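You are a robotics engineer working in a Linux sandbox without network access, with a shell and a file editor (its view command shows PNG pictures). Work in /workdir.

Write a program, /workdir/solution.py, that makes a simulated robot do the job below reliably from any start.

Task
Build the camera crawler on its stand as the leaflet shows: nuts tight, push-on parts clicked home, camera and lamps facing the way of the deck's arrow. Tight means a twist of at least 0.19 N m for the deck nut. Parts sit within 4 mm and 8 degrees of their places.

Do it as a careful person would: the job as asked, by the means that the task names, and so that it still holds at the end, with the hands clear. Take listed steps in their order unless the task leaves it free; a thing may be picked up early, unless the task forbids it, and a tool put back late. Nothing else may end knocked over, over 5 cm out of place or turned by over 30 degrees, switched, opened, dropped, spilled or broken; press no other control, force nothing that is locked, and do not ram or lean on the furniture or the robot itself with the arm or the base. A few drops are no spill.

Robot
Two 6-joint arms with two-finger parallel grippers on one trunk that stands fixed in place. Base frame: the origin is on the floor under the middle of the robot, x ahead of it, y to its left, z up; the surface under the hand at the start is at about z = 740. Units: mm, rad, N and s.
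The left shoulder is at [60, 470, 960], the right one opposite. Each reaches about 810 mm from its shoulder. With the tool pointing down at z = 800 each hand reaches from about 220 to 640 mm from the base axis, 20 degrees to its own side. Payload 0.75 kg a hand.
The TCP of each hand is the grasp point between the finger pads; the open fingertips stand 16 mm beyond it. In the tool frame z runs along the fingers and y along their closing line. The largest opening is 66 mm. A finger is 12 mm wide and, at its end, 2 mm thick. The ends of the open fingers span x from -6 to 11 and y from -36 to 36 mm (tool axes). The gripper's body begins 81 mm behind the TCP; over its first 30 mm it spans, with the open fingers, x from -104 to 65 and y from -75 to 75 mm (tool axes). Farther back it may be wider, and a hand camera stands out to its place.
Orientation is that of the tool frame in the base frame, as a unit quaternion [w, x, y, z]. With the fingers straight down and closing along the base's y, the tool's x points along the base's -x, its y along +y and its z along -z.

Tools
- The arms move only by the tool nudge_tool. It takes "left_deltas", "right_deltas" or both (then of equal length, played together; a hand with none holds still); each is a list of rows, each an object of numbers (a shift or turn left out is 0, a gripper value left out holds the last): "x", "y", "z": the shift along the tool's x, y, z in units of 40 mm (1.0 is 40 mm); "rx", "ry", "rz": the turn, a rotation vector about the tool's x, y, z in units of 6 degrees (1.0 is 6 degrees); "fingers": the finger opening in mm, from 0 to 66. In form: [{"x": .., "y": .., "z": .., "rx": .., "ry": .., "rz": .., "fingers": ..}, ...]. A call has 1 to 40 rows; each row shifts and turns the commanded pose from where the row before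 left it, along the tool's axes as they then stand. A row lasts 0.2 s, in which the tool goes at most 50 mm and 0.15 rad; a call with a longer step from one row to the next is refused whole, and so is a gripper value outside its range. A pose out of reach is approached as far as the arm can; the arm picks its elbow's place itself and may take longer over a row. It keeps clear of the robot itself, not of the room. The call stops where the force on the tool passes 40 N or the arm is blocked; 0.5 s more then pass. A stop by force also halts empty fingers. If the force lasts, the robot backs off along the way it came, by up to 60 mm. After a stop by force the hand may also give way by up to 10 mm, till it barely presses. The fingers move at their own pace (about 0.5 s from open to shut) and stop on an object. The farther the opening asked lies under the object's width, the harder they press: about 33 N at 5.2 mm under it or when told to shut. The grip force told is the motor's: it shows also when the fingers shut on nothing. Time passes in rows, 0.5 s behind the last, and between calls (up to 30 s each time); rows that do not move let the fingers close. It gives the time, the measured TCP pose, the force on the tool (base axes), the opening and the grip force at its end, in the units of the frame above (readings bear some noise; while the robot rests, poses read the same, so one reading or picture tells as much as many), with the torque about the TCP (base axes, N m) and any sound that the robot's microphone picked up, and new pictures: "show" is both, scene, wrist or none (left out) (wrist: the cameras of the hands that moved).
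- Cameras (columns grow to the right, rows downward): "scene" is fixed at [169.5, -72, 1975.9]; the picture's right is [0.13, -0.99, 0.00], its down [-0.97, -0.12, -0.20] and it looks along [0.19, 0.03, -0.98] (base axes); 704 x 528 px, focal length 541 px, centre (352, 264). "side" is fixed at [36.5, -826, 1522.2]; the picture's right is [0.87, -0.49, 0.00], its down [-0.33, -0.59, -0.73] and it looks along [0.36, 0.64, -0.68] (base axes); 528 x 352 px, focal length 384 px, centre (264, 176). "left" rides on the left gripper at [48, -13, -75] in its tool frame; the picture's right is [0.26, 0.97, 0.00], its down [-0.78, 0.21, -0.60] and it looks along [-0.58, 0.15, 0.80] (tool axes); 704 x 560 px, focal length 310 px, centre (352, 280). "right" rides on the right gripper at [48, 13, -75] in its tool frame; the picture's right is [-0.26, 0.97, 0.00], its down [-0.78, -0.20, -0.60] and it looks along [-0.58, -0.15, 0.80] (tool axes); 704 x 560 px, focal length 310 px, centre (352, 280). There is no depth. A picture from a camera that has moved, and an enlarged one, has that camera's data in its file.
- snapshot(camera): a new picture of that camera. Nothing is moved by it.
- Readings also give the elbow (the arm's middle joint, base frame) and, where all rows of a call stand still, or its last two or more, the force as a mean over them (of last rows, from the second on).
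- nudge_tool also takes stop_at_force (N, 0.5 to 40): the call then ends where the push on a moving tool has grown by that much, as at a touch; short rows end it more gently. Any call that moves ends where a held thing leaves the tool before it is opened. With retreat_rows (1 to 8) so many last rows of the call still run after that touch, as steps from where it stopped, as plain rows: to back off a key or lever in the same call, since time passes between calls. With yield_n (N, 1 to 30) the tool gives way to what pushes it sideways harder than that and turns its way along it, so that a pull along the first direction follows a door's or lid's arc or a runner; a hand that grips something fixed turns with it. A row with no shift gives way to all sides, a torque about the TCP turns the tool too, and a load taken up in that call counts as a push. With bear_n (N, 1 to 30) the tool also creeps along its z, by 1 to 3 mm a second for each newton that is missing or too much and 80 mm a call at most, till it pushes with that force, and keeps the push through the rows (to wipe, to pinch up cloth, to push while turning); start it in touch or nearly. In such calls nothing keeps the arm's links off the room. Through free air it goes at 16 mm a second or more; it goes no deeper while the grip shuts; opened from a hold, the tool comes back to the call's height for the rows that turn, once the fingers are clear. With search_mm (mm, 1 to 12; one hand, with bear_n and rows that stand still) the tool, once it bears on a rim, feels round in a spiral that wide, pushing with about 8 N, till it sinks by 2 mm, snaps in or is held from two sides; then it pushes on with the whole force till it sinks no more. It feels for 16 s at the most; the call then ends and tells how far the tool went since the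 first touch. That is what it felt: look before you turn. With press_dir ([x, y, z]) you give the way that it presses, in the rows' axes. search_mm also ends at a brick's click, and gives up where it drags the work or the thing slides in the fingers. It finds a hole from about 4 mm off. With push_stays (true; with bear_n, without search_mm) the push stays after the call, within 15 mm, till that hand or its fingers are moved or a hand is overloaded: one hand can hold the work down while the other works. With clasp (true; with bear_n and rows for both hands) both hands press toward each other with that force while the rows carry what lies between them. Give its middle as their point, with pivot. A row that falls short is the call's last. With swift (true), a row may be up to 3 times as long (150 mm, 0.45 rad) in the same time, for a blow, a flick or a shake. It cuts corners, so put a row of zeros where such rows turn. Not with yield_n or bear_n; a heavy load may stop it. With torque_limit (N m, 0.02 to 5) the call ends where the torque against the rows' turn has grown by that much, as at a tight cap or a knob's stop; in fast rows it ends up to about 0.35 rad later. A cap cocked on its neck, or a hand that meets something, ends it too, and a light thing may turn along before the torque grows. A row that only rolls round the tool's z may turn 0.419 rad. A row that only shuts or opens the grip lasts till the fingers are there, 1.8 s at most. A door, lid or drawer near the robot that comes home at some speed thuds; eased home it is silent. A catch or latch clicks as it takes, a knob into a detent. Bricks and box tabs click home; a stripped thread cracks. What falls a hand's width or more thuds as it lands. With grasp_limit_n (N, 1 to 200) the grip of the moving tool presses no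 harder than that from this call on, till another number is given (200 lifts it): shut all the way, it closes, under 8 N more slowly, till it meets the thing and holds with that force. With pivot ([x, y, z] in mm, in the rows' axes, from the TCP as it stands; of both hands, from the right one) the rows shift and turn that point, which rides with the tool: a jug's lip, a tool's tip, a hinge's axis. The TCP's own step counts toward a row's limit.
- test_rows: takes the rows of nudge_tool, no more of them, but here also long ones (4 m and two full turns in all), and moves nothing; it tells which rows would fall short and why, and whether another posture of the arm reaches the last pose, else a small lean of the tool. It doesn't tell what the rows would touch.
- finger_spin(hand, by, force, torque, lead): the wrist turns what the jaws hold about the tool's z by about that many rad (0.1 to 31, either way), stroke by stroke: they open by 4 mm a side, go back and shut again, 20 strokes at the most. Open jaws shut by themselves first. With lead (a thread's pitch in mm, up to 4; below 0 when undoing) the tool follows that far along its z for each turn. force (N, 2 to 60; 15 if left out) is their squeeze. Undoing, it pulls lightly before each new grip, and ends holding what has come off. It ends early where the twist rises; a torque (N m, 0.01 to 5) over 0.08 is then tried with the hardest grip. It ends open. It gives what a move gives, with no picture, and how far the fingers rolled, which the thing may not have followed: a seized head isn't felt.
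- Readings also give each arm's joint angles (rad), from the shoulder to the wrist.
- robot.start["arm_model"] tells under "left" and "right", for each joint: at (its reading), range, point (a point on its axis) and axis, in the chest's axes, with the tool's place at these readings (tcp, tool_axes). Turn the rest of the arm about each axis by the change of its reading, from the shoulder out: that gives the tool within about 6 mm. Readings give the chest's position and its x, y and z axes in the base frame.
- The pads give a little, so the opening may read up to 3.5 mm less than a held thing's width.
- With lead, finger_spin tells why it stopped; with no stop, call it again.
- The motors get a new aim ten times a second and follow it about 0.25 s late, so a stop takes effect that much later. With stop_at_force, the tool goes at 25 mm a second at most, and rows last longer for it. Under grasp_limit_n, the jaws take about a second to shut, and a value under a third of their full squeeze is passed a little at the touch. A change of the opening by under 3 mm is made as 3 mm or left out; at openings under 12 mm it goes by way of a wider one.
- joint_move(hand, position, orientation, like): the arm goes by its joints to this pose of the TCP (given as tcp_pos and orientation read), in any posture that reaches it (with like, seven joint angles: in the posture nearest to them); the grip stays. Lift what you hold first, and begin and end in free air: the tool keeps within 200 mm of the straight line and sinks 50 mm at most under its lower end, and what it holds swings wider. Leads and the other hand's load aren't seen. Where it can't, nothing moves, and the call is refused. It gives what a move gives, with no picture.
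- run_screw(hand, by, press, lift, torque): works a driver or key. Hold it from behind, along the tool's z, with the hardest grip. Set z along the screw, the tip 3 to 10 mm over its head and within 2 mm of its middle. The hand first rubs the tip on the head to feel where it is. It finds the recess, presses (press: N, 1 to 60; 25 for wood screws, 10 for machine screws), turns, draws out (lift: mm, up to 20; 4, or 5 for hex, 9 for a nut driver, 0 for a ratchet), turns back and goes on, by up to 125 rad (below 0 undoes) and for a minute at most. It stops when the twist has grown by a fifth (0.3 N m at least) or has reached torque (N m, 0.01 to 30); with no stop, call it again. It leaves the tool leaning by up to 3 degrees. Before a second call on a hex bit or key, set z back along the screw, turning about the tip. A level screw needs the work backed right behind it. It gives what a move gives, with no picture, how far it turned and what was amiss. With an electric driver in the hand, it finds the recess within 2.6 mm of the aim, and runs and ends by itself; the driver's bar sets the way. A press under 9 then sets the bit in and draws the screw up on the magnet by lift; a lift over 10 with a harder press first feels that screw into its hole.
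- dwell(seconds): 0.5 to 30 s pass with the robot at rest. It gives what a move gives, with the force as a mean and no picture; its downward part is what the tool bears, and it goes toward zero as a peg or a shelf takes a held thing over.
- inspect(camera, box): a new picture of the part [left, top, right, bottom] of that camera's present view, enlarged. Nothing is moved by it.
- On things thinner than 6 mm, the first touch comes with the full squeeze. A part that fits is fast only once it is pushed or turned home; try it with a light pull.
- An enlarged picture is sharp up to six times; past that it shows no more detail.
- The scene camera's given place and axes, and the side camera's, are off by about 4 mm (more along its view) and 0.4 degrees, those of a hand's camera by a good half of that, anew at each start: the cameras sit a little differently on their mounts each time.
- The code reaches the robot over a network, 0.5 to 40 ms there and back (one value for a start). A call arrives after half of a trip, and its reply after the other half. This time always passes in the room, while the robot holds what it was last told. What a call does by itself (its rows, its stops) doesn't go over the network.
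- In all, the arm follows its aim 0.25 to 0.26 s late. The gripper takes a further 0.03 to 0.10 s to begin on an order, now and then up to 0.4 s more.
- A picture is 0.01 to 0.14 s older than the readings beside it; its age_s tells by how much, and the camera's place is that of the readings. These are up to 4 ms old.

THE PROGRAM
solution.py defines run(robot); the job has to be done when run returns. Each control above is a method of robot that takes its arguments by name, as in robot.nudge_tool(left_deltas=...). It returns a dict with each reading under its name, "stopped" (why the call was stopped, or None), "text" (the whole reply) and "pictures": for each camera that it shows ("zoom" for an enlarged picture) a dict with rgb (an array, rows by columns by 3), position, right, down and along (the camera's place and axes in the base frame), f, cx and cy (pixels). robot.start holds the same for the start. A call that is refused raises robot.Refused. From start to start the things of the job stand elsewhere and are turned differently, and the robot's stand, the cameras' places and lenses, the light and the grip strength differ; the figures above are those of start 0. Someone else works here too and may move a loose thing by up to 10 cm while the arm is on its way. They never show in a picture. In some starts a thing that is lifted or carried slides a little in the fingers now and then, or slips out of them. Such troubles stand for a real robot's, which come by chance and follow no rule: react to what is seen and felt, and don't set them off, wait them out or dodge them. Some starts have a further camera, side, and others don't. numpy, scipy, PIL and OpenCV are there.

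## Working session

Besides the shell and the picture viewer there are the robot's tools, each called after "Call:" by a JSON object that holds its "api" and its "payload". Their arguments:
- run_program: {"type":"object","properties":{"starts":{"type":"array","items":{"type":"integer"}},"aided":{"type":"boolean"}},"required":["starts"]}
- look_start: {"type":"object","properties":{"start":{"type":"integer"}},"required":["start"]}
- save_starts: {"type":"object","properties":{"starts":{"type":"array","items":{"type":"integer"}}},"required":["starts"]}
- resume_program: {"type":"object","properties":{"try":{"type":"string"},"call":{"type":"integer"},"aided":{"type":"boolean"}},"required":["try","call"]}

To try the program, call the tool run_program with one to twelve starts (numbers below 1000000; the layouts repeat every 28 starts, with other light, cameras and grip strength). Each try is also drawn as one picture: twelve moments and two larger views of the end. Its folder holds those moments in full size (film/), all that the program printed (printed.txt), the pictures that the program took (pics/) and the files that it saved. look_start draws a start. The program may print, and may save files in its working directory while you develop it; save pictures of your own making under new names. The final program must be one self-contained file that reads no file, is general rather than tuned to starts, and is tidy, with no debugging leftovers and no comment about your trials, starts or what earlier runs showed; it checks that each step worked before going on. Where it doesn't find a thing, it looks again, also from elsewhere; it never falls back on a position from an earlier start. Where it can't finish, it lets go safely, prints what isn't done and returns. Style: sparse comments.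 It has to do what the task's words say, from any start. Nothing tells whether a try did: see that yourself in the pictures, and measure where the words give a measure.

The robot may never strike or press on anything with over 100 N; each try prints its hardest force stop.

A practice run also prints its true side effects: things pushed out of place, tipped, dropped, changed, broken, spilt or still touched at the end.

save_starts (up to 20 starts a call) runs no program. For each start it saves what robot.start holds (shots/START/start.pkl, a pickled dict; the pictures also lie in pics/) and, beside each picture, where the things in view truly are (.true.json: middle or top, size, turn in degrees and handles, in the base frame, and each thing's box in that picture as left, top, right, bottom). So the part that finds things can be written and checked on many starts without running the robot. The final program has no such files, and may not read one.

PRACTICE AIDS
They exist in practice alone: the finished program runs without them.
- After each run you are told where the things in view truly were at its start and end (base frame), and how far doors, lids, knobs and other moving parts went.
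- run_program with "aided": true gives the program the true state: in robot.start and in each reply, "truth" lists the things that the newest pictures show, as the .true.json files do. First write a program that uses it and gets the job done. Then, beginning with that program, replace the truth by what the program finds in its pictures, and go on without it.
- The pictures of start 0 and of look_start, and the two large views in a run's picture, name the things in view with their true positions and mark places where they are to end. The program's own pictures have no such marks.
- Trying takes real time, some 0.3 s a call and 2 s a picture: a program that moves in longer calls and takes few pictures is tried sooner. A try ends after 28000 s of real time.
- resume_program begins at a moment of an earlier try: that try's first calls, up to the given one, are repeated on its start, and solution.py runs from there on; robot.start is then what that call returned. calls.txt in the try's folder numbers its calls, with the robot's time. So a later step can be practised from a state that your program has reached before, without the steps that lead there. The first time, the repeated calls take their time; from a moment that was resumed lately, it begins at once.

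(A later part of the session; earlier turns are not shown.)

```bash
cd /workdir/dev; cat p7_plan.py
```

```text
# ---------------------------------------------------------------- planning

RELAY = 7.0
SWING = 95.0
RESERVE = 0.2
TABS = np.array([(i * 44, j * 32.4, 54.4) for i, j in grid(BOTH, BOTH)])
SKEWS = (0, -15, 15, -30, 30)
HELD_ABOVE = {BUMPER: 14.0, NUT: 6.0}


class Seat(Thing):
    """A part in its place on the crawler; depth is how far it goes into what takes it."""

    def __init__(self, step, kind, base, place, depth):
        super().__init__(kind, base.T @ place)
        self.on_stand = place if base.on_stand is None else base.on_stand @ place
        self.step, self.base, self.depth = step, base, depth
        self.push_on, self.filled, self.fast, self.done = 6 < step < 10, False, False, False

    @property
    def entry(self):
        return self.T @ shift(z=HELD_ABOVE.get(self.kind, 0))


def seats_on(stand):
    chassis = Seat(2, CHASSIS, stand, shift(z=46), 10)
    deck = Seat(5, DECK, chassis, shift(z=43.8), 17.5)
    return [chassis,
            *(Seat(3, WHEEL, chassis, shift(i * 78, j * 25, 24) @ turn(EZ, 90 - 90 * j), 16) for i in BOTH for j in BOTH),
            Seat(4, BATTERY, chassis, shift(z=27.5), 12),
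            *(Seat(4, BUMPER, chassis, shift(i * 113, 0, 10), 15.5) for i in BOTH),
            deck,
            *(Seat(6, NUT, deck, shift(i * 50, 0, 4), 13.5) for i in BOTH),
            Seat(7, RECEIVER, deck, shift(-83, 0, 16), 6),
            Seat(7, CAMERA, deck, shift(z=4), 18),
            *(Seat(8, LAMP, deck, shift(82, j * 30, 4), 11) for j in BOTH),
            *(Seat(9, ANTENNA, deck, shift(-86, j * 38, 4), 11.5) for j in BOTH),
            *(Seat(10, BAR, deck, shift(0, j * 40, 4), 11.2) for j in BOTH)]


def block_points(xs, ys, zs, pitch):
    axes = [np.linspace(a, b, 2 + int(abs(b - a) / pitch)) for a, b in (xs, ys, zs)]
    points = np.array(list(itertools.product(*axes)))
    return points[((points == points.min(0)) | (points == points.max(0))).any(1)]


BLOCKS = (((-28, 28), (-76, 76), (-112, -81)), ((28, 66), (-30, 30), (-115, -62)),
          ((-106, -55), (-26, 26), (-153, -92)), ((-40, 40), (-40, 40), (-235, -112)))
BODY = np.vstack([block_points(*block, pitch) for block, pitch in zip(BLOCKS, (14, 14, 14, 22))])
BODY_CORNERS = np.vstack([block_points(*block, 55) for block in BLOCKS])


@lru_cache
def finger_points(opening):
    points = []
    for back in (0, 3, 6, 10, 14, 19, 25, 32, 40, 50, 60, 72, 84, 96):
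        xs = np.linspace(max(-1.6 - 0.37 * back, -27), min(9 + 0.2 * back, 23) + 10 * (55 < back < 75), 4 + back // 14)
        ys = np.linspace(min(0.09 * back, 5), min(1.6 + 0.47 * back, 28), 2 + back // 25)
        points += [(x, s * (opening / 2 + y), 16.5 - back) for x in xs for y in ys for s in BOTH]
    return np.array(points)


def spread_out(poses, points):
    return points @ np.swapaxes(poses[..., :3, :3], -1, -2) + poses[..., None, :3, 3]


def crowding(terrain, tools, opening):
    """The cost of how near the gripper comes to the terrain in these poses; infinite where it does more than brush it."""
    fingers, body = spread_out(tools, finger_points(round(opening))), spread_out(tools, BODY)
    least = terrain.room(fingers, 1)
    cost = np.where((least > -0.6) & (terrain.room(body, 9) > 4), 6.0 * (least < 1.2), np.inf)
    return cost + 2.0 * (terrain.room(fingers, 3) < 1.2) + 0.6 * (terrain.room(fingers, 6) < 1.2) + (terrain.room(body, 18) < 12)


def strain(arm, tools, lift=0.0, reserve=0.0):
    """The cost of the arm's posture for these poses; infinite where it can't take them, with that reserve
    in the elbow, or can't rise so far from them."""
    q = arm.inverse(tools) - arm.offsets
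    bend, wrist = q[..., 2] - ELBOW_BEND, q[..., 4]
    tilt = np.arccos(np.clip(-tools[..., 2, 2], -1, 1))
    cost = 2.2 * tilt ** 2 + 30 * np.maximum(0.6 - bend, 0) ** 2 + 25 * np.maximum(0.6 - wrist, 0) ** 2 + 0.02 * q[..., 5] ** 2
    able = (bend > 0.3 + reserve) & (bend < 2.45) & (wrist > 0.3) & (wrist < 2.05) & (np.abs(q[..., 3]) < 2) & (np.abs(q[..., 5]) < 2.92)
    if lift:
        q = arm.inverse(shift(z=lift) @ tools) - arm.offsets
        able &= (q[..., 2] - ELBOW_BEND > 0.22 + reserve) & (q[..., 4] > 0.22) & (np.abs(q[..., 5]) < 3)
    return np.where(able, cost, np.inf)


def stretch(poses):
    """How far across the table the poses lie from the nearer shoulder."""
    return np.min([np.linalg.norm(poses[..., :2, 3] - shoulder(side)[:2], axis=-1) for side in SIDES], 0)


def raised(arm, T, height):
    """The pose lifted, and drawn in or stood up as far as the arm then needs."""
    T = shift(z=height) @ T
    out = unit((T[:3, 3] - shoulder(arm.side)) * (1, 1, 0))
    for _ in range(60):
        q = arm.inverse(T) - arm.offsets
        if not q[2] - ELBOW_BEND > 0.28:
            T = frame(-4 * out) @ T
        elif q[4] < 0.28 or abs(q[3]) > 2.1:
            T = moved(T, np.r_[0, 0, 0, np.cross(EZ, out) * 0.04])
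        else:
            break
    return T


@lru_cache(maxsize=None)
def clears(kind, hold, opening, up):
    """Whether the open gripper, at this pose on the thing, clears the thing itself, also on its way up."""
    points = apply(np.reshape(hold, (4, 4)), np.vstack([finger_points(opening), BODY]))
    points = np.vstack([points + h * unit(up) for h in ((0, 8, 18, 30, 50) if any(up) else (0,))])
    points = points[np.linalg.norm(points - kind.shape.middle, axis=1) < kind.shape.reach + 3]
    return bool(len(points) == 0 or kind.shape.distance(points).min() > 0.9)


@lru_cache
def sound_grips(kind):
    return np.array([clears(kind, tuple(T.ravel()), round(width + 3), (0, 0, 0)) for T, width in zip(kind.grips, kind.widths)])


def way_up(tool):
    """The way out of a grip: upward, square to the closing line."""
    return unit(EZ - tool[2, 1] * tool[:3, 1])


def grips_at(kind, places, skews=(0,)):
    """For each way to hold a thing at these places from above: the place, the grip, the thing's pose, the tool's and a cost.
    Skewed fingers turn the thing as they shut."""
    parts = (np.array(places).reshape(-1, 1, 4, 4) @ kind.twins).reshape(-1, 4, 4)
    rise = np.einsum("pi,gij->pgj", parts[:, 2, :3], kind.grips[:, :3, :3])
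    p, g = np.nonzero((rise[..., 2] < 0.1) & (np.abs(rise[..., 1]) < 0.87) & sound_grips(kind))
    p, g, skew = np.repeat(p, len(skews)), np.repeat(g, len(skews)), np.tile(skews, len(p))
    tools = parts[p] @ kind.grips[g] @ frame(PAD)
    tools[:, :3, :3] = Rotation.from_rotvec(np.outer(skew * DEG, EZ)).as_matrix() @ tools[:, :3, :3]
    tools = tools @ frame(-PAD)
    corners = np.array([(x, y, z) for xs, ys, z in (((-1.6, 9), (-12, 12), 16.5), ((-28, 66), (-30, 30), -62),
                                                    ((-106, 28), (-30, 30), -92)) for x, y in grid(xs, ys)])
    k = (tools[:, 2, :3] @ corners.T + tools[:, 2, 3:]).min(1, initial=1e9) > TABLE + 1.5
    costs = 6 * tools[:, 2, 1] ** 2 + kind.grip_costs[g] + (skew / 14) ** 2
    return p[k] // len(kind.twins), g[k], parts[p[k]], tools[k], costs[k]


def access(terrain, kind, grip, part, tool, letting_go=False):
    """The cost of getting the open gripper to that grip or away from it, and the opening to do it with."""
    hold, up = tuple((inv(part) @ tool).round(2).ravel()), tuple(np.round(4 * way_up(tool) @ part[:3, :3]))
    poses, best = np.array([tool, frame(30 * way_up(tool)) @ tool]), (np.inf, WIDEST)
    for spare, cost in ((14, 0), (24, 0.1), (7, 0.7), (3.4, 1.5))[:3 + letting_go]:
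        opening = round(min(WIDEST, kind.widths[grip] + spare))
        if cost < best[0]:
            cost += crowding(terrain, poses, opening).max()
            if cost < best[0] and clears(kind, hold, opening, up):
                best = cost, opening
    return best


Option = namedtuple("Option", "arm grip hold part tool")


class Options:
    """The ways in which the arms could hold a thing at some places, with costs that are checked when needed."""

    def __init__(self, arms, kind, places, terrain, seated=False, skews=(0,), reserve=0.0):
        self.arms, self.kind, self.terrain, self.seated = arms, kind, terrain, seated
        place, grip, part, tool, costs = grips_at(kind, places, skews)
        costs = np.array([strain(arm, tool, 30, reserve) for arm in arms]) + costs
        k = np.flatnonzero(np.isfinite(costs).any(0))
        costs[:, k[terrain.room(spread_out(tool[k], BODY_CORNERS), 9) <= 4]] = np.inf
        self.arm, k = np.nonzero(np.isfinite(costs))
        self.place, self.grip, self.part, self.tool = place[k], grip[k], part[k], tool[k]
        self.cost, self.checked = costs[self.arm, k], np.zeros(len(k), bool)
        self.hold = self.arm * len(kind.grips) + self.grip

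    def check(self, i):
        """Add the cost of crowding to that option, once; tells whether it rose."""
        if self.checked[i]:
            return False
        extra = access(self.terrain, self.kind, self.grip[i], self.part[i], self.tool[i], self.seated)[0]
        self.cost[i] += extra
        self.checked[i] = True
        return extra > 0

    def least(self):
        while len(self.cost) and self.check(self.cost.argmin()):
            pass
        return self.cost.min(initial=np.inf)

    def by_hold(self):
        for i in np.flatnonzero(self.cost < self.least() + RELAY):
            self.check(i)
        return least_by(self.hold, len(self.arms) * len(self.kind.grips), self.cost)[0]

    def __getitem__(self, i):
        return Option(self.arms[self.arm[i]], self.grip[i], self.hold[i], self.part[i], self.tool[i])


def least_by(group, count, costs):
    """For each group its least cost and the index that has it."""
    best, which = np.full(count, np.inf), np.zeros(count, int)
    np.minimum.at(best, group, costs)
    k = np.flatnonzero(costs == best[group])
    which[group[k]] = k
    return best, which


Route = namedtuple("Route", "cost pick put relays")


def best_route(start, goal, last=None, earlier=None, relays=(0,)):
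    """The cheapest chain of grips from start to goal, by way of so many places: the last, and earlier ones. Gives its first leg."""
    holds = len(start.arms) * len(start.kind.grips)
    between = [None, last] + [earlier or last] * max(relays)
    relays = [n for n in relays if all(len(options.cost) for options in between[1:n + 1])]
    while len(start.cost) and relays:
        levels, rests = [least_by(goal.hold, holds, goal.cost)], [None]
        for way in between[1:max(relays) + 1]:
            rests.append(least_by(way.place, way.place.max() + 1, way.cost + levels[-1][0][way.hold]))
            levels.append(least_by(way.hold, holds, RELAY + way.cost + rests[-1][0][way.place]))
        totals = np.array([start.cost + levels[n][0][start.hold] for n in relays])
        n, i = np.unravel_index(totals.argmin(), totals.shape)
        if not np.isfinite(totals[n, i]):
            break
        links, hold = [(start, i)], start.hold[i]
        for level in range(relays[n], 0, -1):
            down = levels[level][1][hold]
            up = rests[level][1][between[level].place[down]]
            links += [(between[level], down), (between[level], up)]
            hold = between[level].hold[up]
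        links.append((goal, levels[0][1][hold]))
        if not any([options.check(k) for options, k in links]):
            return Route(totals[n, i], start[i], links[1][0][links[1][1]], relays[n])
    return None


def cost_of(route):
    return route.cost if route else 100.0


def free_places(arms, kind, terrain, ground, many=False):
    """Poses on clear, level ground in which a thing of that kind can be put down: some for both arms, some roomy for each."""
    def clearance(free):
        return 4 * cv2.distanceTransform(free.astype(np.uint8), cv2.DIST_L2, 5)

    radius = max(np.linalg.norm(apply(rest, kind.shape.skin)[:, :2], axis=1).max() for rest in kind.lays)
    heights, spots = cv2.dilate(terrain.heights, np.ones((3, 3)))[::4, ::4], []
    for level in (TABLE, TABLE + 9):
        flat, roomy = clearance((np.abs(heights - level) < 1) & ground[::4, ::4]), clearance(heights < level + 10)
        spots += [(*(AREA_LO + (4 * i, 4 * j)), level, flat[i, j], roomy[i, j]) for i, j in np.argwhere(flat > radius + 6)
                  if i % (3 - many) == j % (3 - many) == 0]
    if not spots:
        return []
    spots, picked = np.array(spots), []
    far = np.array([np.linalg.norm(spots[:, :2] - shoulder(arm.side)[:2], axis=1) for arm in arms])
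    tight = 2 * np.maximum(radius + 20 - spots[:, 3], 0) + 2 * np.maximum(radius + 45 - spots[:, 4], 0)
    tight += 2 * np.maximum(np.abs(spots[:, 1]) - 580, 0)
    for cost, count in ((far.max(0), 7), *((np.abs(d - 450) + 0.1 * far.max(0) - np.minimum(spots[:, 4], 130), 4) for d in far)):
        cost = cost + tight / (1 + 3 * many)
        for _ in range(count * (1 + 2 * many)):
            picked.append(spots[cost.argmin(), :3])
            cost[np.linalg.norm(spots[:, :2] - picked[-1][:2], axis=1) < 60 - 30 * many] += 1000
    ways = []
    for way in (S @ rest for rest in kind.lays for S in spins(30)):
        if not ways or np.abs((way @ kind.twins)[:, None, :3, :3] - np.array(ways)[:, :3, :3]).max((2, 3)).min() > 0.02:
            ways.append(way)
    return [frame(spot) @ way for spot in picked for way in ways]


def clear_path(arm, terrain, goal, opening):
    """Joint waypoints to the goal pose that keep the hand and its load off the terrain."""
    points = np.vstack([finger_points(round(max(opening, arm.width)))[::3], BODY])
    if arm.load:
        points = np.vstack([points, apply(arm.hold, arm.load.shape.skin[::3])])

    def room(a, b):
        n = 2 + int(np.abs((b - a) * (550, 500, 450, 250, 250, 120)).max() / 12)
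        return terrain.room(spread_out(np.array([arm.forward(q) for q in np.linspace(a, b, n)]), points), 18).min()

    ends, best = ((arm.pose, arm.q), (goal, arm.solve(goal))), (-np.inf, None)
    for level in (0, 830, 870, 910, 950, 1000, 1060, 1130):
        ups = [arm.inverse(raised(arm, T, level - T[2, 3])) if level > T[2, 3] + 8 else q for T, q in ends]
        if not np.isnan(ups).any():
            path = [up for up, (_, q) in zip(ups, ends) if up is not q] + [ends[1][1]]
            best = max(best, (room(*ups), path), key=lambda b: b[0])
            if best[0] > 22:
                break
    if best[0] < -5:
        raise Trouble("there is no clear path")
    return best[1]


def towed(T, tab, goals):
    """The stand's poses when that tab is drawn straight to each of the goals; it swings round like a trailer."""
    lever, ways = complex(*(T[:3, :3] @ tab)[:2]), (goals - apply(T, tab)[:2]) @ (1, 1j)
    before = np.angle(ways / lever)
    after = 2 * np.arctan(np.tan(before / 2) * np.exp(-abs(ways * lever) / (SWING ** 2 + abs(lever) ** 2)))
    poses = np.tile(T, (len(goals), 1, 1))
    poses[:, :3, :3] = Rotation.from_rotvec(np.outer(before - after, EZ)).as_matrix() @ T[:3, :3]
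    poses[:, :2, 3] = goals - (poses[:, :3, :3] @ tab)[:, :2]
    return poses


def towing_way(T, tab, goal):
    start = apply(T, tab)[:2]
    return towed(T, tab, np.linspace(start, goal, 2 + int(norm(goal - start) / 20)))


def best_tow(arms, terrain, way, tab):
    """The arm, the grip and the tool's poses that draw the stand farthest along that way; None if it can't be brought to its end."""
    best = (np.inf, None)
    for _, grip, pose, tool, cost in zip(*grips_at(STAND, way[:1])):
        path = way @ inv(way[0]) @ tool
        for arm in arms if norm(apply(tool, PAD) - apply(way[0], tab)) < 5 else ():
            out = (path[:, :2, 3] - shoulder(arm.side)[:2]) @ (1, 1j)
            costs = cost + strain(arm, path, 25) + 3 * ((out / (out[-1] - out[0] + 1e-6)).imag * abs(out[-1] - out[0]) * abs(out) / 580 ** 2) ** 2
            costs[1:][np.abs(np.diff(arm.inverse(path)[:, 5])) > 1] = np.inf
            if np.isfinite(costs[:2]).all():
                costs += access(terrain, STAND, grip, pose, tool)[0] + crowding(terrain, path, STAND.widths[grip] + 12)
                n = np.isfinite(np.cumsum(costs)).sum()
                if n >= min(4, len(way)):
                    best = min(best, (costs[:n].mean() + 20 * (1 - n / len(way)) + 5 * (n < len(way)), (arm, grip, path[:n])),
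                               key=lambda b: b[0])
    done = best[1] and len(best[1][2])
    return best[1] if done and (done == len(way) or best_tow(arms, terrain, way[done - 1:], tab)) else None


def within(poses, points, xs, ys):
    """For each pose, whether any of the points lies over the rectangle of these half sizes round it."""
    local = (points[:, :2] - poses[:, None, :2, 3]) @ poses[:, :2, :2]
    return (np.abs(local) < (xs, ys)).all(-1).any(-1)


def good_stations(bench):
    """Poses of the stand in which the arms can build the crawler with little handling, the best first, each with the tow that gets it there."""
    arms, stand, terrain = bench.arms, bench.stand, bench.terrain_of_fixtures()
    goals = np.array(grid(range(250, 640, 18), range(-320, 400, 18)), float)
    stations = np.concatenate([[stand.T], *(towed(stand.T, tab, goals) for tab in TABS)])
    tabs = np.r_[TABS[:1], np.repeat(TABS, len(goals), 0)]
    foot = spread_out(stations, np.array([(x, y, 0) for x, y in grid(np.linspace(-85, 85, 9), (-48, 0, 48))]))
    free = (terrain.under(foot, 12) < TABLE + 1).all(1) & lookup(cv2.erode(bench.ground, np.ones((41, 41))), foot).all(1)
    free &= stations[:, 0, 3] - np.abs(stations[:, 0, :2]) @ (125, 70) > TRUNK_FRONT + 30
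    free[0] = True
    stations, tabs = stations[free], tabs[free]
    ways = stations[:, :3, 3] - stand.T[:3, 3]
    pushed = np.maximum(-(ways * (tabs @ stand.T[:3, :3].T)).sum(1), 0) / 55
    costs = np.tile(np.r_[0, 4 + 4 * bench.tows + np.linalg.norm(ways[1:], axis=1) / 100 + pushed[1:] / 25], 2)
    stations, tabs = np.r_[stations, stations @ turn(EZ, 180)], np.r_[tabs, tabs]
    picks = {}
    for part in bench.parts:
        pick = bench.ways_to_take(part, bench.things()).by_hold()
        spots = bench.places(part.kind, bench.things())
        again = np.minimum(least_by(spots.hold, len(pick), spots.cost)[0], 20)
        picks.setdefault(part.kind, []).append(np.minimum(pick, RELAY + again + min(pick.min(), 10)))
        outline_points = apply(part.T, part.shape.skin[::1 + len(part.shape.skin) // 40])
        costs += (0.8 * RELAY + 30 * (pick.min() > 10)) * within(stations, outline_points, 150, 105)
    model = Thing(STAND, shift(500, 0, TABLE))
    seats = seats_on(model)
    for n, seat in enumerate(seats):
        built = Terrain([model, *seats[:n]])
        _, grips, poses, tools, fixed = grips_at(seat.kind, [seat.entry])
        fixed += [access(built, seat.kind, *option, True)[0] if option[2][2, 2] < (-0.99 if seat.kind is NUT else -0.45) else np.inf
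                  for option in zip(grips, poses, tools)]
        k, best = np.isfinite(fixed), np.full((len(picks.get(seat.kind, [0])), len(stations)), 100.0)
        for arm, holds in zip(arms, np.split(np.array(picks.get(seat.kind, [np.zeros(2 * len(seat.kind.grips))])), 2, 1)):
            for tool, grip, cost in zip(inv(model.T) @ tools[k], grips[k], fixed[k]):
                best = np.minimum(best, strain(arm, stations @ tool, 30, RESERVE) + cost + holds[:, grip, None])
        costs += best.mean(0) + (seat.kind is NUT) * np.maximum(stretch(stations @ seat.on_stand) - 550, 0) / 5
    rim = np.array([(x, y, 0) for x, y in grid(np.linspace(-85, 85, 18), (-48, 48))])
    offered = []
    for i in np.argsort(costs):
        if any(norm(gap(stations[i], T) * (1, 1, 1, 100, 100, 100)) < 35 for T in offered):
            continue
        way = towing_way(stand.T, tabs[i], apply(stations[i % (len(tabs) // 2)], tabs[i])[:2])
        stays = i % (len(tabs) // 2) == 0
        if stays or (terrain.under(spread_out(way[2:], rim), 4) < TABLE + 1).all() and best_tow(arms, terrain, way, tabs[i]):
            trace("station", stations[i], costs[i], costs.min())  #D
            offered.append(stations[i])
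            yield stations[i], None if stays else (tabs[i], apply(way[-1], tabs[i])[:2])


class Bench:
    """What stands where on the table, and the ways to get each part to its seat."""

    def __init__(self, arms):
        self.arms, self.loose, self.seats, self.station, self.tow, self.ground = arms, [], [], None, None, None
        self.tows, self.reserve = 0, RESERVE
        self.shunned = {kind: np.zeros(len(arms) * len(kind.grips)) for kind in KINDS}

    @property
    def stand(self):
        return next(t for t in self.loose if t.kind is STAND)

    @property
    def parts(self):
        return [t for t in self.loose if t.kind not in (*FIXTURES, STAND)]

    def things(self, *but):
        return [t for t in self.loose + [s for s in self.seats if s.filled] if t not in but]

    def terrain_of_fixtures(self):
        return Terrain([t for t in self.loose if t.kind in FIXTURES])

    def terrain_under(self, thing):
        return Terrain([t for t in self.things(thing) if t.kind in (*FIXTURES, STAND) or t.on_stand is not None])

    def missing(self, kind):
        return kind.count - sum(t.kind is kind for t in self.things())

    def empty_seats(self, kind):
        return [s for s in self.seats if s.kind is kind and not s.filled]

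    def plan_for(self, T):
        self.station = Thing(STAND, T)
        self.seats = seats_on(self.station)

    def move_crawler(self, T):
        self.stand.T = self.station.T = T
        for seat in self.seats:
            seat.T = T @ seat.on_stand

    def stand_way(self):
        return towing_way(self.stand.T, *self.tow) if self.tow else self.stand.T[None]

    def at_step(self, step):
        """What will stand on the table when that step begins."""
        gone = {STAND} | {s.kind for s in self.seats if s.step < step}
        return [t for t in self.loose if t.kind not in gone] + [self.station] + [s for s in self.seats if s.filled or s.step < step]

    def ways_to_take(self, part, things):
        terrain = Terrain([t for t in things if t is not part])
        options = Options(self.arms, part.kind, [part.T], terrain)
        if options.least() > 2.5 and part.kind not in (NUT, ANTENNA, BAR):
            options = Options(self.arms, part.kind, [part.T], terrain, skews=SKEWS)
        options.cost += self.shunned[part.kind][options.hold]
        return options

    def places(self, kind, things, away_from=None, many=False):
        terrain, ground = Terrain(things), self.ground.copy()
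        if away_from:
            cv2.circle(ground, (away_from.middle[:2] - AREA_LO).astype(int)[::-1].tolist(), 230, 0, -1)
        return Options(self.arms, kind, free_places(self.arms, kind, terrain, ground, many), terrain)

    def goal(self, seats):
        return Options(self.arms, seats[0].kind, [s.entry for s in seats], Terrain(self.at_step(seats[0].step)), True, reserve=self.reserve)

    def routes(self, parts, seats, things):
        """For each of the parts the best way to each of the seats, with these things standing round."""
        goals, between, table = [self.goal([seat]) for seat in seats], None, []
        for part in parts:
            start = self.ways_to_take(part, things)
            table.append([best_route(start, goal) for goal in goals])
            for n, goal in enumerate(goals):
                if cost_of(table[-1][n]) > RELAY + 1:
                    between = between or self.places(part.kind, [t for t in things if [t] != parts])
                    table[-1][n] = best_route(start, goal, between, relays=range(5))
                if table[-1][n] is None and len(parts) == len(seats) == 1:
                    table[-1][n] = best_route(start, goal, self.places(part.kind, [t for t in things if t is not part], many=True), relays=range(5))
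        return table

    def pairs(self, kind, things):
        """Which loose part of that kind goes on which empty seat, and its route; the easiest first."""
        parts, seats = [t for t in self.parts if t.kind is kind], self.empty_seats(kind)
        table = self.routes(parts, seats, things)
        chosen = zip(*linear_sum_assignment(np.reshape([cost_of(r) for row in table for r in row], (len(parts), len(seats)))))
        return sorted(((parts[i], seats[j], table[i][j]) for i, j in chosen), key=lambda pair: cost_of(pair[2]))

    def way_aside(self, part, seats, away_from=None):
        """The route by which the part can be laid ready for one of the seats, clear of the crawler and of the stand's way."""
        now = self.things(part)
        later = now + [Thing(STAND, T) for T in self.stand_way()] + [self.station] + [s for s in self.seats if s.step <= seats[0].step]
        start, places = self.ways_to_take(part, now), self.places(part.kind, later, away_from)
        route = best_route(start, self.goal(seats), places, self.places(part.kind, now), range(1, 6))
        if route is None and self.in_the_way(part, 0):
            route = best_route(start, places)
        return route

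    def blockers(self, part):
        """The few loose parts that keep the hands from a good grip on this one."""
        def cost(without):
            return self.ways_to_take(part, self.things(*without)).least()

        near = [t for t in self.parts if t is not part and norm(t.middle - part.middle) < 330]
        enough = cost(near) + 6
        if cost(()) <= enough:
            return []
        for thing in sorted(near, key=lambda t: (t.kind not in (ANTENNA, BAR), -norm(t.middle - part.middle))):
            if cost([t for t in near if t is not thing]) <= enough:
                near.remove(thing)
        return near

    def in_the_way(self, part, step):
        """Whether the stand, or the crawler up to that step, would meet the part."""
        way, points = self.stand_way(), apply(part.T, part.shape.skin)
        return bool(len(way) > 2 and within(way, points, 99, 62).any() or within(way[-1:], points, 100, 60).any()
                    or step > 2 and (Terrain([s for s in self.seats if s.step <= step]).under(points, 12) > TABLE + 1).any())

    def forecast(self):
        """For each part the step, the seat and the route that it will have when its turn comes."""
        for kind, step in {s.kind: s.step for s in self.seats if not s.filled}.items():
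            for pair in self.pairs(kind, self.at_step(step) + [s for s in self.seats if s.step == step > 2]):
                yield step, *pair

    def snags(self):
        """How many parts would have no way to their seats, even if laid ready beforehand, or could not be tightened there."""
        def aside(part, seat):
            route = self.way_aside(part, [seat])
            return route and route.relays

        return sum(not (route and not self.in_the_way(part, step) or aside(part, seat)) or seat.kind is NUT and stretch(seat.T) > 581
                   for step, part, seat, route in self.forecast() if self.ways_to_take(part, self.things()).least() < np.inf)

    def choose_station(self):
        tried = []
        for T, self.tow in itertools.islice(good_stations(self), 5):
            self.plan_for(T)
            tried.append((self.snags(), T, self.tow))
            if not tried[-1][0]:
                break
        trace("say", "snags", [t[0] for t in tried])  #D
        _, T, self.tow = min(tried, key=lambda t: t[0])
        self.plan_for(T)

    def misplaced(self):
        """The parts, with their seats, that are in the way or are better moved before the crawler takes up the room."""
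        found = []
        for step, part, seat, route in self.forecast():
            if self.in_the_way(part, step):
                found.insert(0, (part, seat))
            elif route is None or route.cost > 2 * RELAY and cost_of(self.way_aside(part, [seat])) < route.cost - 3:
                found.append((part, seat))
        return found
```

```bash
cd /workdir/dev; cat p8_job.py
```

```text
# ---------------------------------------------------------------- the job

TIGHT = 0.27
PATIENCE = 8
MOST_GIVE = np.array([0.125, 0.04, 0.06, 0.1, 0.06, 0.05])
PECKS = [r * np.array([np.cos(a), np.sin(a)]) for r, n in ((1.7, 6), (3.2, 8)) for a in np.arange(n) * 2 * np.pi / n]
CUBE = np.array(list(itertools.product(BOTH, repeat=3)), float)


def parked(side):
    p = np.array([70, 210.0 * SIDES[side], 1050])
    out = p - shoulder(side)
    return frame(p, rot(EZ * np.arctan2(out[1], out[0])) @ rot(EY * np.pi))


def levelled(T, height=0.0):
    return frame((*T[:2, 3], TABLE + height)) @ turn(EZ, heading(T))


def viewpoints(arm, terrain, point, distances):
    """Tool poses with the point in good view of the hand's camera, and their costs."""
    out = point - shoulder(arm.side)
    poses = np.array([frame(point, rot(EZ * np.arctan2(out[1], out[0]))) @ turn(EY, 180 - tilt) @ turn(EX, lean) @ S
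                      @ shift(0.24 * d - 48, 0, 75 - 0.97 * d)
                      for tilt in range(-15, 76, 15) for lean in (-20, 0, 20) for S in spins(45) for d in distances])
    room = terrain.room(spread_out(poses, np.vstack([finger_points(WIDEST)[::4], BODY])), 18)
    costs = np.where(room > 25, strain(arm, poses), np.inf)
    return poses[np.isfinite(costs)], costs[np.isfinite(costs)]


def pinched(hand, T, mm, degrees):
    """Information on a held thing's pose T, known so well about the pads in the hand's axes."""
    A = np.kron(np.eye(2), hand[:3, :3].T) @ np.block([[np.eye(3), -skew(apply(hand, PAD) - T[:3, 3])], [np.zeros((3, 3)), np.eye(3)]])
    return A.T @ spread(mm, degrees) @ A


def fit_seated(view, seat):
    """Fit a part that is on its seat or part of the way in, in the seat's frame."""
    fits = []
    for height in np.linspace(0, seat.depth, 4):
        tilts = [turn(axis, a) for axis in (EX, EY) for a in (-12, 12) if 0 < height < seat.depth]
        prior = spread((1.2, 1.2, 4), (5, 5, 2) if height else 2)
        fits += [seek(view, seat.shape, shift(z=height) @ S, prior, view.hidden, 3) for S in [np.eye(4)] + tilts]
        if fits[0].score > 0.6:
            break
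    fits = [f._replace(score=f.score * (f.count > 15)) for f in fits]
    return max(fits, key=lambda f: f.score * (1.1 if f is fits[0] else 1))


class Eyes(Bench):
    """Keeps the bench's picture of the table up to date."""

    def __init__(self, robot):
        super().__init__([Arm(robot, side) for side in SIDES])
        self.robot, self.scene_error, self.ghosts = robot, np.eye(4), []

    def park(self, arm):
        if arm.miss(parked(arm.side)) > 40:
            arm.follow(clear_path(arm, Terrain(self.things(arm.load)), parked(arm.side), arm.opening))

    def travel(self, arm, T, opening=None):
        for other in self.arms:
            if other is not arm:
                self.park(other)
        arm.anchor()
        arm.follow(clear_path(arm, Terrain(self.things(arm.load)), T, opening or 0), opening=opening)
        arm.sag = arm.bias

    def enlarged(self, camera, whole, zoom):
        """The camera's view of the table, put together from enlarged pictures."""
        uv = whole.pixels(np.array([(x, y, TABLE) for x, y in grid(range(240, 801, 20), range(-620, 861, 20))]))
        uv, size, tiles = uv[((uv > 0) & (uv < whole.size)).all(1)], whole.size / zoom, []
        lo, hi = uv.min(0), np.maximum(uv.max(0), uv.min(0) + size)
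        for corner in grid(*(np.linspace(a, b - s, int(np.ceil((b - a) / s))) for a, b, s in zip(lo, hi, size))):
            corner = np.minimum(corner, whole.size - size)
            if ((uv > corner) & (uv < corner + size)).all(1).sum() > 10:
                box = [float(x) for x in np.r_[corner, corner + size]]
                tiles.append(View.of(self.robot.inspect(camera=camera, box=box)["pictures"]["zoom"]))
        view = mosaic(whole, tiles)
        view.hidden = whole.hidden
        return view

    def overview(self):
        for arm in self.arms:
            self.park(arm)
        picture = self.robot.snapshot(camera="scene")["pictures"]["scene"]
        view = self.enlarged("scene", View.of(picture, white_balance(View.of(picture))), 3)
        view.T = view.T @ self.scene_error
        return view

    def close_views(self):
        """Views from the hands, down on the places where things were last missed and then on the rest of the table."""
        for point in self.ghosts[:-3:-1] + [np.array([x, y, TABLE]) for y in (-150, 150, -450, 450, 700) for x in (380, 600)]:
            choices = []
            for arm in self.arms:
                poses, costs = viewpoints(arm, Terrain(self.things()), point, (260, 320))
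                costs = costs - 12 * unit((poses @ arm.mount)[:, :3, 3] - point)[:, 2] + 5 * (poses @ arm.mount)[:, 2, 2]
                choices += [(cost, arm, pose) for cost, pose in zip(costs, poses)]
            if choices:
                _, arm, pose = min(choices, key=lambda c: c[0])
                self.travel(arm, pose, WIDEST)
                yield self.enlarged(arm.side, arm.picture(), 2)

    def around(self, view, thing):
        near = [t for t in self.things(thing) if t.kind not in FIXTURES
                and norm(t.middle - thing.middle) < t.shape.reach + thing.shape.reach + 80]
        return [(t.shape, t.T) for t in near] + view.hidden

    def stays(self, view, thing):
        found = seek(view, thing.shape, thing.T, spread(3, 2), self.around(view, thing), 4)
        trace("fit", "stays", view, thing, found)  #D
        return found.score > {NUT: 0.5, STAND: 0.3}.get(thing.kind, 0.35) and norm(gap(found.T, thing.T) * (1, 1, 1, 40, 40, 40)) < 6

    def search(self, view, ghosts=()):
        """Look in the view for all that is missing."""
        finder = Finder(view, self.things(), ghosts)
        for again in (False, True):
            for kind in KINDS:
                for thing in finder.find(kind, self.missing(kind)) if self.missing(kind) > 0 else ():
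                    thing.vote(view, self.around(view, thing), self.terrain_under(thing))
                    self.loose.append(thing)
            if again or not self.seats:
                break
            finder.reopen()
        trace("survey", view, self)  #D
        return finder

    def follow_crawler(self, view):
        """Find the crawler again, if it was moved."""
        base = [s for s in self.seats if s.filled and s.kind in (CHASSIS, DECK)][-1]
        if not self.stays(view, base):
            riders = [t for t in self.things(base) if t.on_stand is not None]

            def tried(T, turns):
                others = [(t.shape, T @ inv(base.T) @ t.T) for t in riders]
                return seek(view.shrunk(2), base.shape, T, spread((30, 30, 0.3), (0.2, 0.2, 15)), others, 22, turns)

            rough = max((tried(shift(x, y) @ base.T, (0, -10, 10)) for x, y in grid(*[range(-90, 91, 30)] * 2)), key=lambda f: f.score)
            found = tried(rough.T, (0,))
            trace("fit", "crawler", view, base, found)  #D
            if found.score > 0.35 and found.score > 1.2 * tried(base.T, (0,)).score:
                self.move_crawler(found.T @ inv(base.on_stand))

    def survey(self):
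        """Find with the scene camera whatever is not where it was; gives its view."""
        view, building = self.overview(), any(s.filled for s in self.seats)
        if building:
            self.follow_crawler(view)
        self.loose = [t for t in self.loose if t.kind in FIXTURES or t.kind is STAND and building or self.stays(view, t)]
        if self.missing(STAND):
            self.station, self.seats, self.tow = None, [], None
        finder = self.search(view, self.ghosts[-4:])
        if self.ground is None:
            self.ground = finder.ground()
        return view

    def look_about(self, kinds):
        """Look from the hands for things of these kinds, as long as any are missing."""
        views = self.close_views()
        while any(map(self.missing, kinds)) and (view := next(views, None)):
            self.search(view)

    def calibrate(self, scene):
        """Look at the large things from many sides and work out how the arms and cameras truly stand."""
        big = [t for t in self.loose if t.kind in (STAND, RACK, BOARD, CHASSIS, DECK)]
        flat = [t for t in big if t.kind in (STAND, RACK, BOARD)]
        prior, eye = spread(25, 6), scene.T

        def sight(arm, view, thing, mm):
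            view.T = arm.camera(view.joints) if arm else eye
            view.hidden = [(finger_shape(WIDEST), view.T @ inv(arm.mount))] if arm else []
            small = view.shrunk(thing.shape.reach / 200 / view.grain(thing.middle))
            found = seek(small, thing.shape, thing.T, prior, self.around(view, thing), mm, *[(-5, 0, 5), (-15, 0, 15)] * (mm > 20))
            trace("fit", "calib", view, thing, found)  #D
            return [sighting(arm, view, thing, found, prior)] if found.score > 0.3 and found.count > 60 else []

        overhead, sightings, shots = [s for t in big for s in sight(None, scene, t, 4)], [], []
        for arm in self.arms:
            own = sorted((t for t in big if t.kind is not STAND), key=lambda t: -SIDES[arm.side] * t.middle[1])
            own = [t for t in own if t.kind is not BOARD and (t.kind is RACK) == (arm.side == "right")] or own[:1]
            taken, views = [], []
            for n, target in enumerate([self.stand, own[0], own[-1]] * 4):
                for distance in (90, 150, 260, 400)[n < 6:]:
                    poses, costs = viewpoints(arm, Terrain(self.things()), target.middle, np.add((0, 50), distance + 0.7 * target.shape.reach))
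                    if len(poses) > 12:
                        break
                if len(poses):
                    q = arm.inverse(poses) * (1, 1, 1, 1, 1, 0.5)
                    i = np.argmax(np.min([np.linalg.norm(q - p, axis=1) for p in taken] or [0 * costs], 0) - 0.5 * costs)
                    taken.append(q[i])
                    self.travel(arm, poses[i], WIDEST)
                    views.append(arm.picture())
            gains = [g for g in map(white_balance, views) if (g != 1).any()]
            arm.gains = np.median(gains, axis=0) if gains else arm.gains
            views = [view.tinted(arm.gains) for view in views]
            arm.find_fingers(views)
            for n, view in enumerate(views):
                seen = [t for t in big if view.shows(t.middle, 40) and view.grain(t.middle) < 2]
                shots += [(arm, view, t) for t in seen]
                sightings += [s for t in seen for s in sight(arm, view, t, 40 if n < 3 else 15)]
                if n in (2, 5, len(views) - 1):
                    calibrate(self.arms, overhead + sightings, flat)
        sightings = [s for shot in shots for s in sight(*shot, 5)]
        for arm in self.arms:
            if sum(s.arm is arm for s in sightings) < 4:
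                raise Trouble(f"the {arm.side} hand's camera could not be calibrated")
        self.scene_error = calibrate(self.arms, overhead + sightings, flat)
        for thing in self.loose:
            if thing not in big:
                thing.T = settled(thing.kind, eye @ self.scene_error @ inv(eye) @ thing.T, self.terrain_of_fixtures(), eye[:3, 3])

    def picture(self, arm, thing, mm):
        if arm.load:
            arm.load.T = arm.pose @ arm.hold
        return arm.picture((apply(thing.T, thing.shape.corners.reshape(-1, 1, 3)) + CUBE * mm).reshape(-1, 3))

    def look(self, arm, thing, mm=12):
        """Measure a loose thing with the hand's camera; tells whether it is there."""
        view = self.picture(arm, thing, mm + 4)
        others, terrain = self.around(view, thing), self.terrain_under(thing)
        poses = [thing.T] + [thing.T @ shift(z=25) @ turn(EX, 180)] * (thing.kind is NUT)
        found = max((fit_lying(view, thing.kind, T, terrain, others, mm) for T in poses), key=lambda f: f.score)
        trace("fit", "look", view, thing, found)  #D
        if found.score < {STAND: 0.22, NUT: 0.43}.get(thing.kind, 0.3) or found.count < 15:
            return False
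        thing.T = found.T
        thing.vote(view, others, terrain)
        return True

    def make_sure(self, arm, thing):
        """Look from other sides until it is plain where the thing's label or lens is."""
        for _ in range(2):
            if thing.sure:
                break
            poses, costs = viewpoints(arm, Terrain(self.things()), thing.middle, (170, 230, 300))
            if not len(poses):
                break
            sights = unit((poses @ arm.mount)[:, :3, 3] - thing.middle)
            rivals = np.array(lookalikes(thing.kind, thing.T))[np.argsort(-thing.votes)[:2]]
            facing = np.minimum(sights @ (rivals[:, :3, :3] @ MARKS[thing.kind].normal).T, 0.55).max(1)
            if facing.max() < 0.2:
                break
            self.travel(arm, poses[np.argmax(facing - 0.03 * costs)], WIDEST)
            self.look(arm, thing, 6)

    def look_in_hand(self, arm, mm, pivots=(0,)):
        """Measure how the thing sits in the fingers; if it looks amiss, search farther."""
        def search(mm, pivots, degrees, depths=(0,)):
            starts = [view.hand @ frame(PAD) @ turn(EY, a) @ frame(-PAD) @ arm.hold for a in pivots]
            fits = [seek(view, thing.shape, T, pinched(view.hand, T, (mm, 1 if len(depths) > 1 else 0.4, mm), degrees),
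                         self.around(view, thing), mm, depths=depths) for T in starts]
            return max(zip(fits, pivots), key=lambda f: f[0].score * (1 - 0.002 * abs(f[1])))[0]

        thing, pivots = arm.load, (0,) if arm.load.kind is NUT else pivots
        view = self.picture(arm, thing, mm + 4 + max(pivots) * DEG * thing.shape.reach)
        found = search(mm, pivots, {NUT: 1.5, ANTENNA: 2 * mm, BAR: 2 * mm}.get(thing.kind, (1.2, 2 * mm, 1.2)))
        trace("fit", "held", view, thing, found, gap(arm.hold, inv(view.hand) @ found.T))  #D
        enough = max(0.7 * arm.plainness, 0.42)
        if found.score < enough:
            view = self.picture(arm, thing, 12 + 0.6 * thing.shape.reach)
        for farther in (((0, -10, 10, -22, 22), (1.2, 18, 1.2)), (range(-90, 91, 15), (8, 18, 8), (0, -9, 9))):
            if found.score < enough:
                far = search(9, *farther)
                trace("fit", "heldfar", view, thing, far, gap(arm.hold, inv(view.hand) @ far.T))  #D
                found = far if far.score > max(1.25 * found.score, 0.36) else found
        if found.score > 0.25:
            thing.T, arm.plainness = found.T, found.score
            if not (thing.sure and thing.kind is WHEEL):
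                thing.vote(view, self.around(view, thing))
            arm.hold = inv(view.hand) @ thing.T

    def look_at_crawler(self, arm, base, mm):
        """Measure the crawler by this part of it. Gives how well that shows, over 1 if it is there; nan if too little is in view."""
        view = self.picture(arm, base, 15)
        view = view.shrunk(0.25 / view.grain(base.middle))
        others = self.around(view, self.stand if base is self.station else base)
< truncated lines 279-546 >
...oute.put.part)
            trace("checkpoint", self)  #D
            if route.relays <= 1:
                return True
        return False

    def unblock(self, part):
        return any([self.put_aside(t, self.empty_seats(t.kind), part) for t in self.blockers(part)])

    def lay_out(self):
        """Lay the misplaced parts ready; one that can't be got at may come free when the others are moved."""
        waiting = [(part, seat) for part, seat in self.misplaced() if not self.put_aside(part, [seat])]
        for part, seat in waiting:
            if not self.tow or self.in_the_way(part, 0):
                self.unblock(part)
            self.put_aside(part, [seat])

    def place_stand(self):
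        if self.station is None:
            self.look_about(KINDS[3:])
            self.choose_station()
            self.laid_out = False
        elif not self.laid_out:
            self.lay_out()
            self.laid_out = True
        else:
            self.drag()
            self.laid_out = bool(self.tow)

    def aim_at(self, arm, seat, goal):
        """Bring the held part close over its seat and measure both; goal gives the tool's pose for a height."""
        seen = []
        for pose in self.peeks(arm, seat.base, self.over(arm, goal(seat.depth + 10), 25, round(arm.width))):
            self.travel(arm, pose)
            self.check_hold(arm, 4)
            seen.append(self.look_at_crawler(arm, seat.base, 6))
            if seen[-1] > 1:
                break
        else:
            if not np.isnan(seen).all():
                raise Trouble("the crawler is not where it was")
        low = goal(HELD_ABOVE.get(seat.kind, 0) + 5)
        if arm.swing > 0.25 and not np.isfinite(strain(arm, low) + crowding(Terrain(self.things(arm.load)), low, arm.width)):
            raise Trouble(f"the {seat.kind.name} has swung in the fingers")
        self.travel(arm, raised(arm, goal(seat.depth + 10), 25))
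        arm.reach(goal(seat.depth + 8), 1.0, 2)
        self.check_hold(arm, 2)
        if self.look_at_crawler(arm, seat.base, 2) < 0.55:
            raise Trouble("the crawler has moved")

    def insert(self, arm, seat, twin):
        """Put the held part on its seat, as far as it goes in the fingers, and let go."""
        def goal(height, aside=(0, 0)):
            return seat.T @ shift(*aside, height) @ twin @ inv(arm.hold)

        def place():
            return (inv(seat.T) @ arm.pose @ arm.hold)[:3, 3] - twin[:3, 3]

        def sink(aside):
            """Go down till the part stops; tells whether it has gone in."""
            while (level := place()[2]) > floor + 2:
                arm.line(goal(max(min(level - step, seat.depth - step + 1), floor - 1), aside), free=False)
                tell("down")  #D
                if level - place()[2] < step / 3:
                    break
            return place()[2] < max(floor + 2, seat.depth - 4.5)

        def peck(aside):
            arm.line(goal(place()[2] + 3, aside), free=False)
            return sink(aside)

        def tell(what):  #D
            trace("say", what, seat.kind.name, mmdeg(gap(seat.T @ twin, arm.pose @ arm.hold)), "F", arm.force, "w", arm.width, f"t {R.clock:.0f}")  #D

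        floor, step = (10, 3) if seat.kind is BUMPER else (0, 4.5)
        arm.snapped, self.target = False, seat
        for aside in ((0, 0), (0, 0), (2, 0), (-2, 0), (0, 2), (0, -2)):
            self.aim_at(arm, seat, goal)
            trace("relative", arm.load, seat)  #D
            arm.reach(goal(seat.depth + 3.5, aside), 0.5, 4, (arm.hold @ inv(twin))[:3, 3])
            trace("hover", self, seat, twin)  #D
            tell("hover")  #D
            if not sink(aside):
                if seat.kind in (BUMPER, BAR, NUT):
                    any(peck(aside + off) for off in PECKS)
                else:
                    arm.feel(12, 4)
                    tell("felt")  #D
            self.look_in_hand(arm, 3, (0, -7, 7, -15, 15))
            tell("seen")  #D
            inside = place()[2] < max(floor + 2.5, seat.depth - 5) and norm(place()[:2]) < 4.5 and (seat.kind is not NUT or place()[2] > 2.2)
            if inside and seat.push_on and not arm.snapped:
                arm.press(25, arm.hold[:3, 3], apply(goal(-5), arm.hold[:3, 3])[2])
                inside = place()[2] < 4
            if inside or arm.snapped:
                break
            self.back_out(arm, seat.depth + 12 - place()[2])
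        else:
            raise Trouble(f"the {seat.kind.name} does not go on")
        part = arm.load
        self.let_go(arm)
        self.loose.remove(part)
        seat.filled, seat.fast, self.target = True, arm.snapped, None

    def back_out(self, arm, height):
        arm.line(shift(z=height) @ arm.pose)
        arm.line(raised(arm, arm.pose, 20))

    def handiest(self, tools, opening):
        """The arm and the one of these tool poses that suit each other best."""
        terrain, options = Terrain(self.things()), []
        for arm in self.arms:
            costs = strain(arm, tools, 12) + (arm.miss(parked(arm.side)) < 40)
            options += [(cost + crowding(terrain, tool, opening), arm, tool) for cost, tool in zip(costs, tools) if np.isfinite(cost)]
        cost, arm, tool = min(options, key=lambda o: o[0], default=(np.inf, None, None))
        if not np.isfinite(cost):
            raise Trouble("neither hand can get there")
        return arm, tool

    def pat(self, seat, off):
        """Press the part down with the fingertips; off is its pose over the seat. Tells whether they got down to its top's place."""
        opening, poses = PRESSES[seat.kind]
        top = apply(poses[0], TIP)
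        lift = max(apply(seat.T @ off, seat.shape.skin)[:, 2].max() - apply(seat.T, seat.shape.skin)[:, 2].max(), 0) + 8
        arm, tool = self.handiest(shift(z=lift) @ (seat.T @ seat.kind.twins[:24 if seat.kind in (NUT, ANTENNA) else 1, None] @ poses).reshape(-1, 4, 4), opening)
        self.travel(arm, raised(arm, tool, 25), opening)
        arm.reach(tool, 1.0, 3, TIP)
        arm.snapped = False
        arm.press(25 if seat.push_on else 5, TIP, apply(seat.T, top)[2] - (5 if seat.push_on else 1.5))
        over = apply(inv(seat.T) @ arm.pose, TIP)[2] - top[2]
        trace("say", "pat", over)  #D
        self.withdraw(arm)
        seat.fast = seat.fast or arm.snapped
        return abs(over) < 2.5

    def tighten(self, seat):
        """Screw the nut down stroke by stroke, till its twist has grown enough."""
        tools = shift(z=6) @ seat.T @ np.array(spins(90)) @ shift(z=18 + PAD[2]) @ turn(EY, 180)
        arm, tool = self.handiest(tools, 34)
        centre, drags = tool[:3, 3].copy(), []
        self.travel(arm, raised(arm, tool, 45), 34)
        try:
            for stroke in range(12):
                start = arm.solve(frame(centre - min(0.86 * stroke, 6) * EZ, tool[:3, :3]))
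                start[5] = -2.75
                arm.follow([np.r_[arm.q[:5], start[5]]])
                if not stroke:
                    arm.reach(raised(arm, arm.forward(start), 22), 1.0, 2, PAD * EZ)
                arm.reach(arm.forward(start), 0.7, 3, PAD * EZ)
                arm.grip(0)
                if not 20 < arm.width < 27:
                    raise Trouble("the nut is not between the fingers")
                places, near = [arm.pose[:3, 3]], False
                while arm.q[5] < 2.65:
                    twist = arm.roll(0.05 if near else min(1.38, 2.75 - arm.q[5]), torque_limit=0.4 if near else 0.12)
                    rise = twist - np.median(drags or [min(twist, 0.15)])
                    trace("say", "roll", arm.q[5], twist, rise, arm.width, gap(arm.forward(start), arm.pose)[:3], arm.reply["stopped"] is not None)  #D
                    if rise > TIGHT:
                        seat.fast = True
                        return
                    near = rise > 0.08 or bool(arm.reply["stopped"])
                    if not near:
                        drags.append(twist)
                        places.append(arm.pose[:3, 3])
                if len(places) == 5:
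                    centre[:2] = np.mean(places, 0)[:2]
                arm.follow([arm.q], free=False)
                arm.grip(34)
        finally:
            arm.follow([arm.q], free=False)
            arm.grip(34)
            self.withdraw(arm)

    def finish(self, seat):
        """See that the part on this seat is home and fast; else it is loose again."""
        off, sights, down = None, [], 0
        for attempt in range(4):
            if not seat.fast:
                off = self.look_at_seat(seat, sights)
            trace("truth", seat)  #D
            home = off is not None and -5 < off[2, 3] < (6 if down else 2.5) and angle(off[:3, 2], EZ) < 4.5 and norm(off[:2, 3]) < 3.5
            if seat.fast or home and seat.kind is not NUT and down >= 3 * seat.push_on:
                seat.done = True
                return
            if off is None or norm(off[:2, 3]) > 7 or attempt == 3:
                break
            if seat.kind is NUT and off[2, 3] < 9:
                self.tighten(seat)
            else:
                down += self.pat(seat, off)
            trace("checkpoint", self)  #D
        seat.filled = False
        if off is None:
            self.ghosts.append(seat.middle + 100 * EZ)
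        else:
            self.loose.append(Thing(seat.kind, seat.T @ off))
        raise Trouble(f"the {seat.kind.name} is not home")

    def fit_next(self, kind):
        self.look_about([kind])
        pairs = self.pairs(kind, self.things())
        if not pairs:
            raise Missing(f"a {kind.name} can't be found")
        part, seat, route = min(pairs, key=lambda pair: not self.in_the_way(pair[0], 0))
        if cost_of(route) > RELAY and self.unblock(part):
            return
        route = self.take(part, lambda: self.routes([part], [seat], self.things())[0][0])
        if route.relays:
            self.lay(route.pick.arm, route.put.part)
        else:
            self.insert(route.pick.arm, seat, inv(seat.entry) @ route.put.part)

    def advance(self):
        """Do the next thing that is due."""
        if not self.calibrated:
            return self.set_up()
        self.reserve = RESERVE * (self.station is None or bool(self.tow) or not self.laid_out)
        if self.reserve:
            return self.place_stand()
        seat = next(s for s in self.seats if not s.done)
        waiting = [s for s in self.seats if s.filled and not s.done]
        strays = [t for t in self.parts if t.kind is not seat.kind and self.in_the_way(t, 0)]
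        if waiting:
            self.finish(waiting[0])
        elif not strays or not self.put_aside(strays[0], self.empty_seats(strays[0].kind)):
            self.fit_next(seat.kind)

    def place_for(self, arm):
        """Where the held thing can be laid down as it is held; best where it came from."""
        thing, terrain = arm.load, Terrain(self.things(arm.load))
        places = free_places(self.arms, thing.kind, Terrain(self.things(thing) + self.seats), self.ground)
        usable = lookup(self.ground, arm.pick.part[:3, 3]) and not self.in_the_way(Thing(thing.kind, arm.pick.part), 0)
        back = lookalikes(thing.kind, arm.pick.part) if usable else []
        parts = np.concatenate([np.reshape(back, (-1, 4, 4)), (np.reshape(places, (-1, 1, 4, 4)) @ thing.kind.twins).reshape(-1, 4, 4)])
        tools = parts @ inv(arm.hold)
        costs = strain(arm, tools, 30) + 3 * (np.arange(len(parts)) >= len(back))
        for i in np.argsort(costs)[:np.isfinite(costs).sum()]:
            if crowding(terrain, tools[i], arm.width + 8) < 4:
                return parts[i]
        T = arm.pick.tool @ arm.hold
        return shift(z=-terrain.room(apply(T, thing.shape.skin))) @ T

    def empty_hands(self):
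        """Put down what is held and get the hands clear."""
        for arm in self.arms:
            if arm.load and not arm.holding:
                self.loose.remove(arm.load)
                arm.load.T, thing, arm.load = arm.pose @ arm.hold, arm.load, None
                if self.target and norm((thing.middle - self.target.middle)[:2]) < 20:
                    self.target.filled = True
            if arm.load:
                arm.line(raised(arm, arm.pose, 30))
                self.look_in_hand(arm, 6)
                self.lay(arm, self.place_for(arm))
            elif arm.miss(parked(arm.side)) > 40:
                arm.grip(min(arm.width + 8, WIDEST))
                self.withdraw(arm)
        self.target = None

    def doubt(self):
        """Have the parts that merely lie on their seats, and aren't covered, looked at again."""
        covered = any(s.filled and s.kind is DECK for s in self.seats)
        for seat in self.seats:
            if seat.kind in (BUMPER, BAR) or seat.kind in (WHEEL, BATTERY) and not covered:
                seat.done = False

    def build(self):
        failures, most, troubled, checked = 0, 0, False, False
        for _ in range(160):
            done = sum(s.done for s in self.seats)
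            if done > most:
                failures, most = 0, done
            if self.seats and done == len(self.seats):
                if checked:
                    return
                checked = True
                self.doubt()
            try:
                if troubled:
                    self.empty_hands()
                    self.survey()
                troubled, self.last_hold = False, None
                self.advance()
                trace("checkpoint", self)  #D
            except (Trouble, ValueError, self.robot.Refused) as trouble:
                trace("trouble", trouble)  #D
                failures, troubled = failures + (3 if isinstance(trouble, Missing) else 1), True
                if failures > PATIENCE:
                    raise
                if self.last_hold:
                    self.shunned[self.last_hold[0]][self.last_hold[1]] += 3
                if failures % 4 == 3:
                    self.doubt()
        raise Trouble("it takes too many steps")

    def stand_down(self):
        """Put down what is held, or else let go of it where it is, and park the arms."""
        with suppress(Trouble, ValueError, self.robot.Refused):
            self.empty_hands()
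        for arm in self.arms:
            with suppress(Trouble, ValueError, self.robot.Refused):
                if arm.load:
                    arm.line(shift(z=-Terrain(self.things(arm.load)).room(apply(arm.pose @ arm.hold, arm.load.shape.skin))) @ arm.pose)
                    self.let_go(arm)
                self.park(arm)


def run(robot):
    job = Job(robot)
    try:
        job.build()
    except (Trouble, ValueError, robot.Refused) as trouble:
        print(f"Stopped: {trouble}.")
    finally:
        job.stand_down()
        undone = [seat.kind.name for seat in job.seats if not seat.done] if job.seats else ["everything"]
        print(f"Not done: {', '.join(undone)}." if undone else "The crawler is built.")
```

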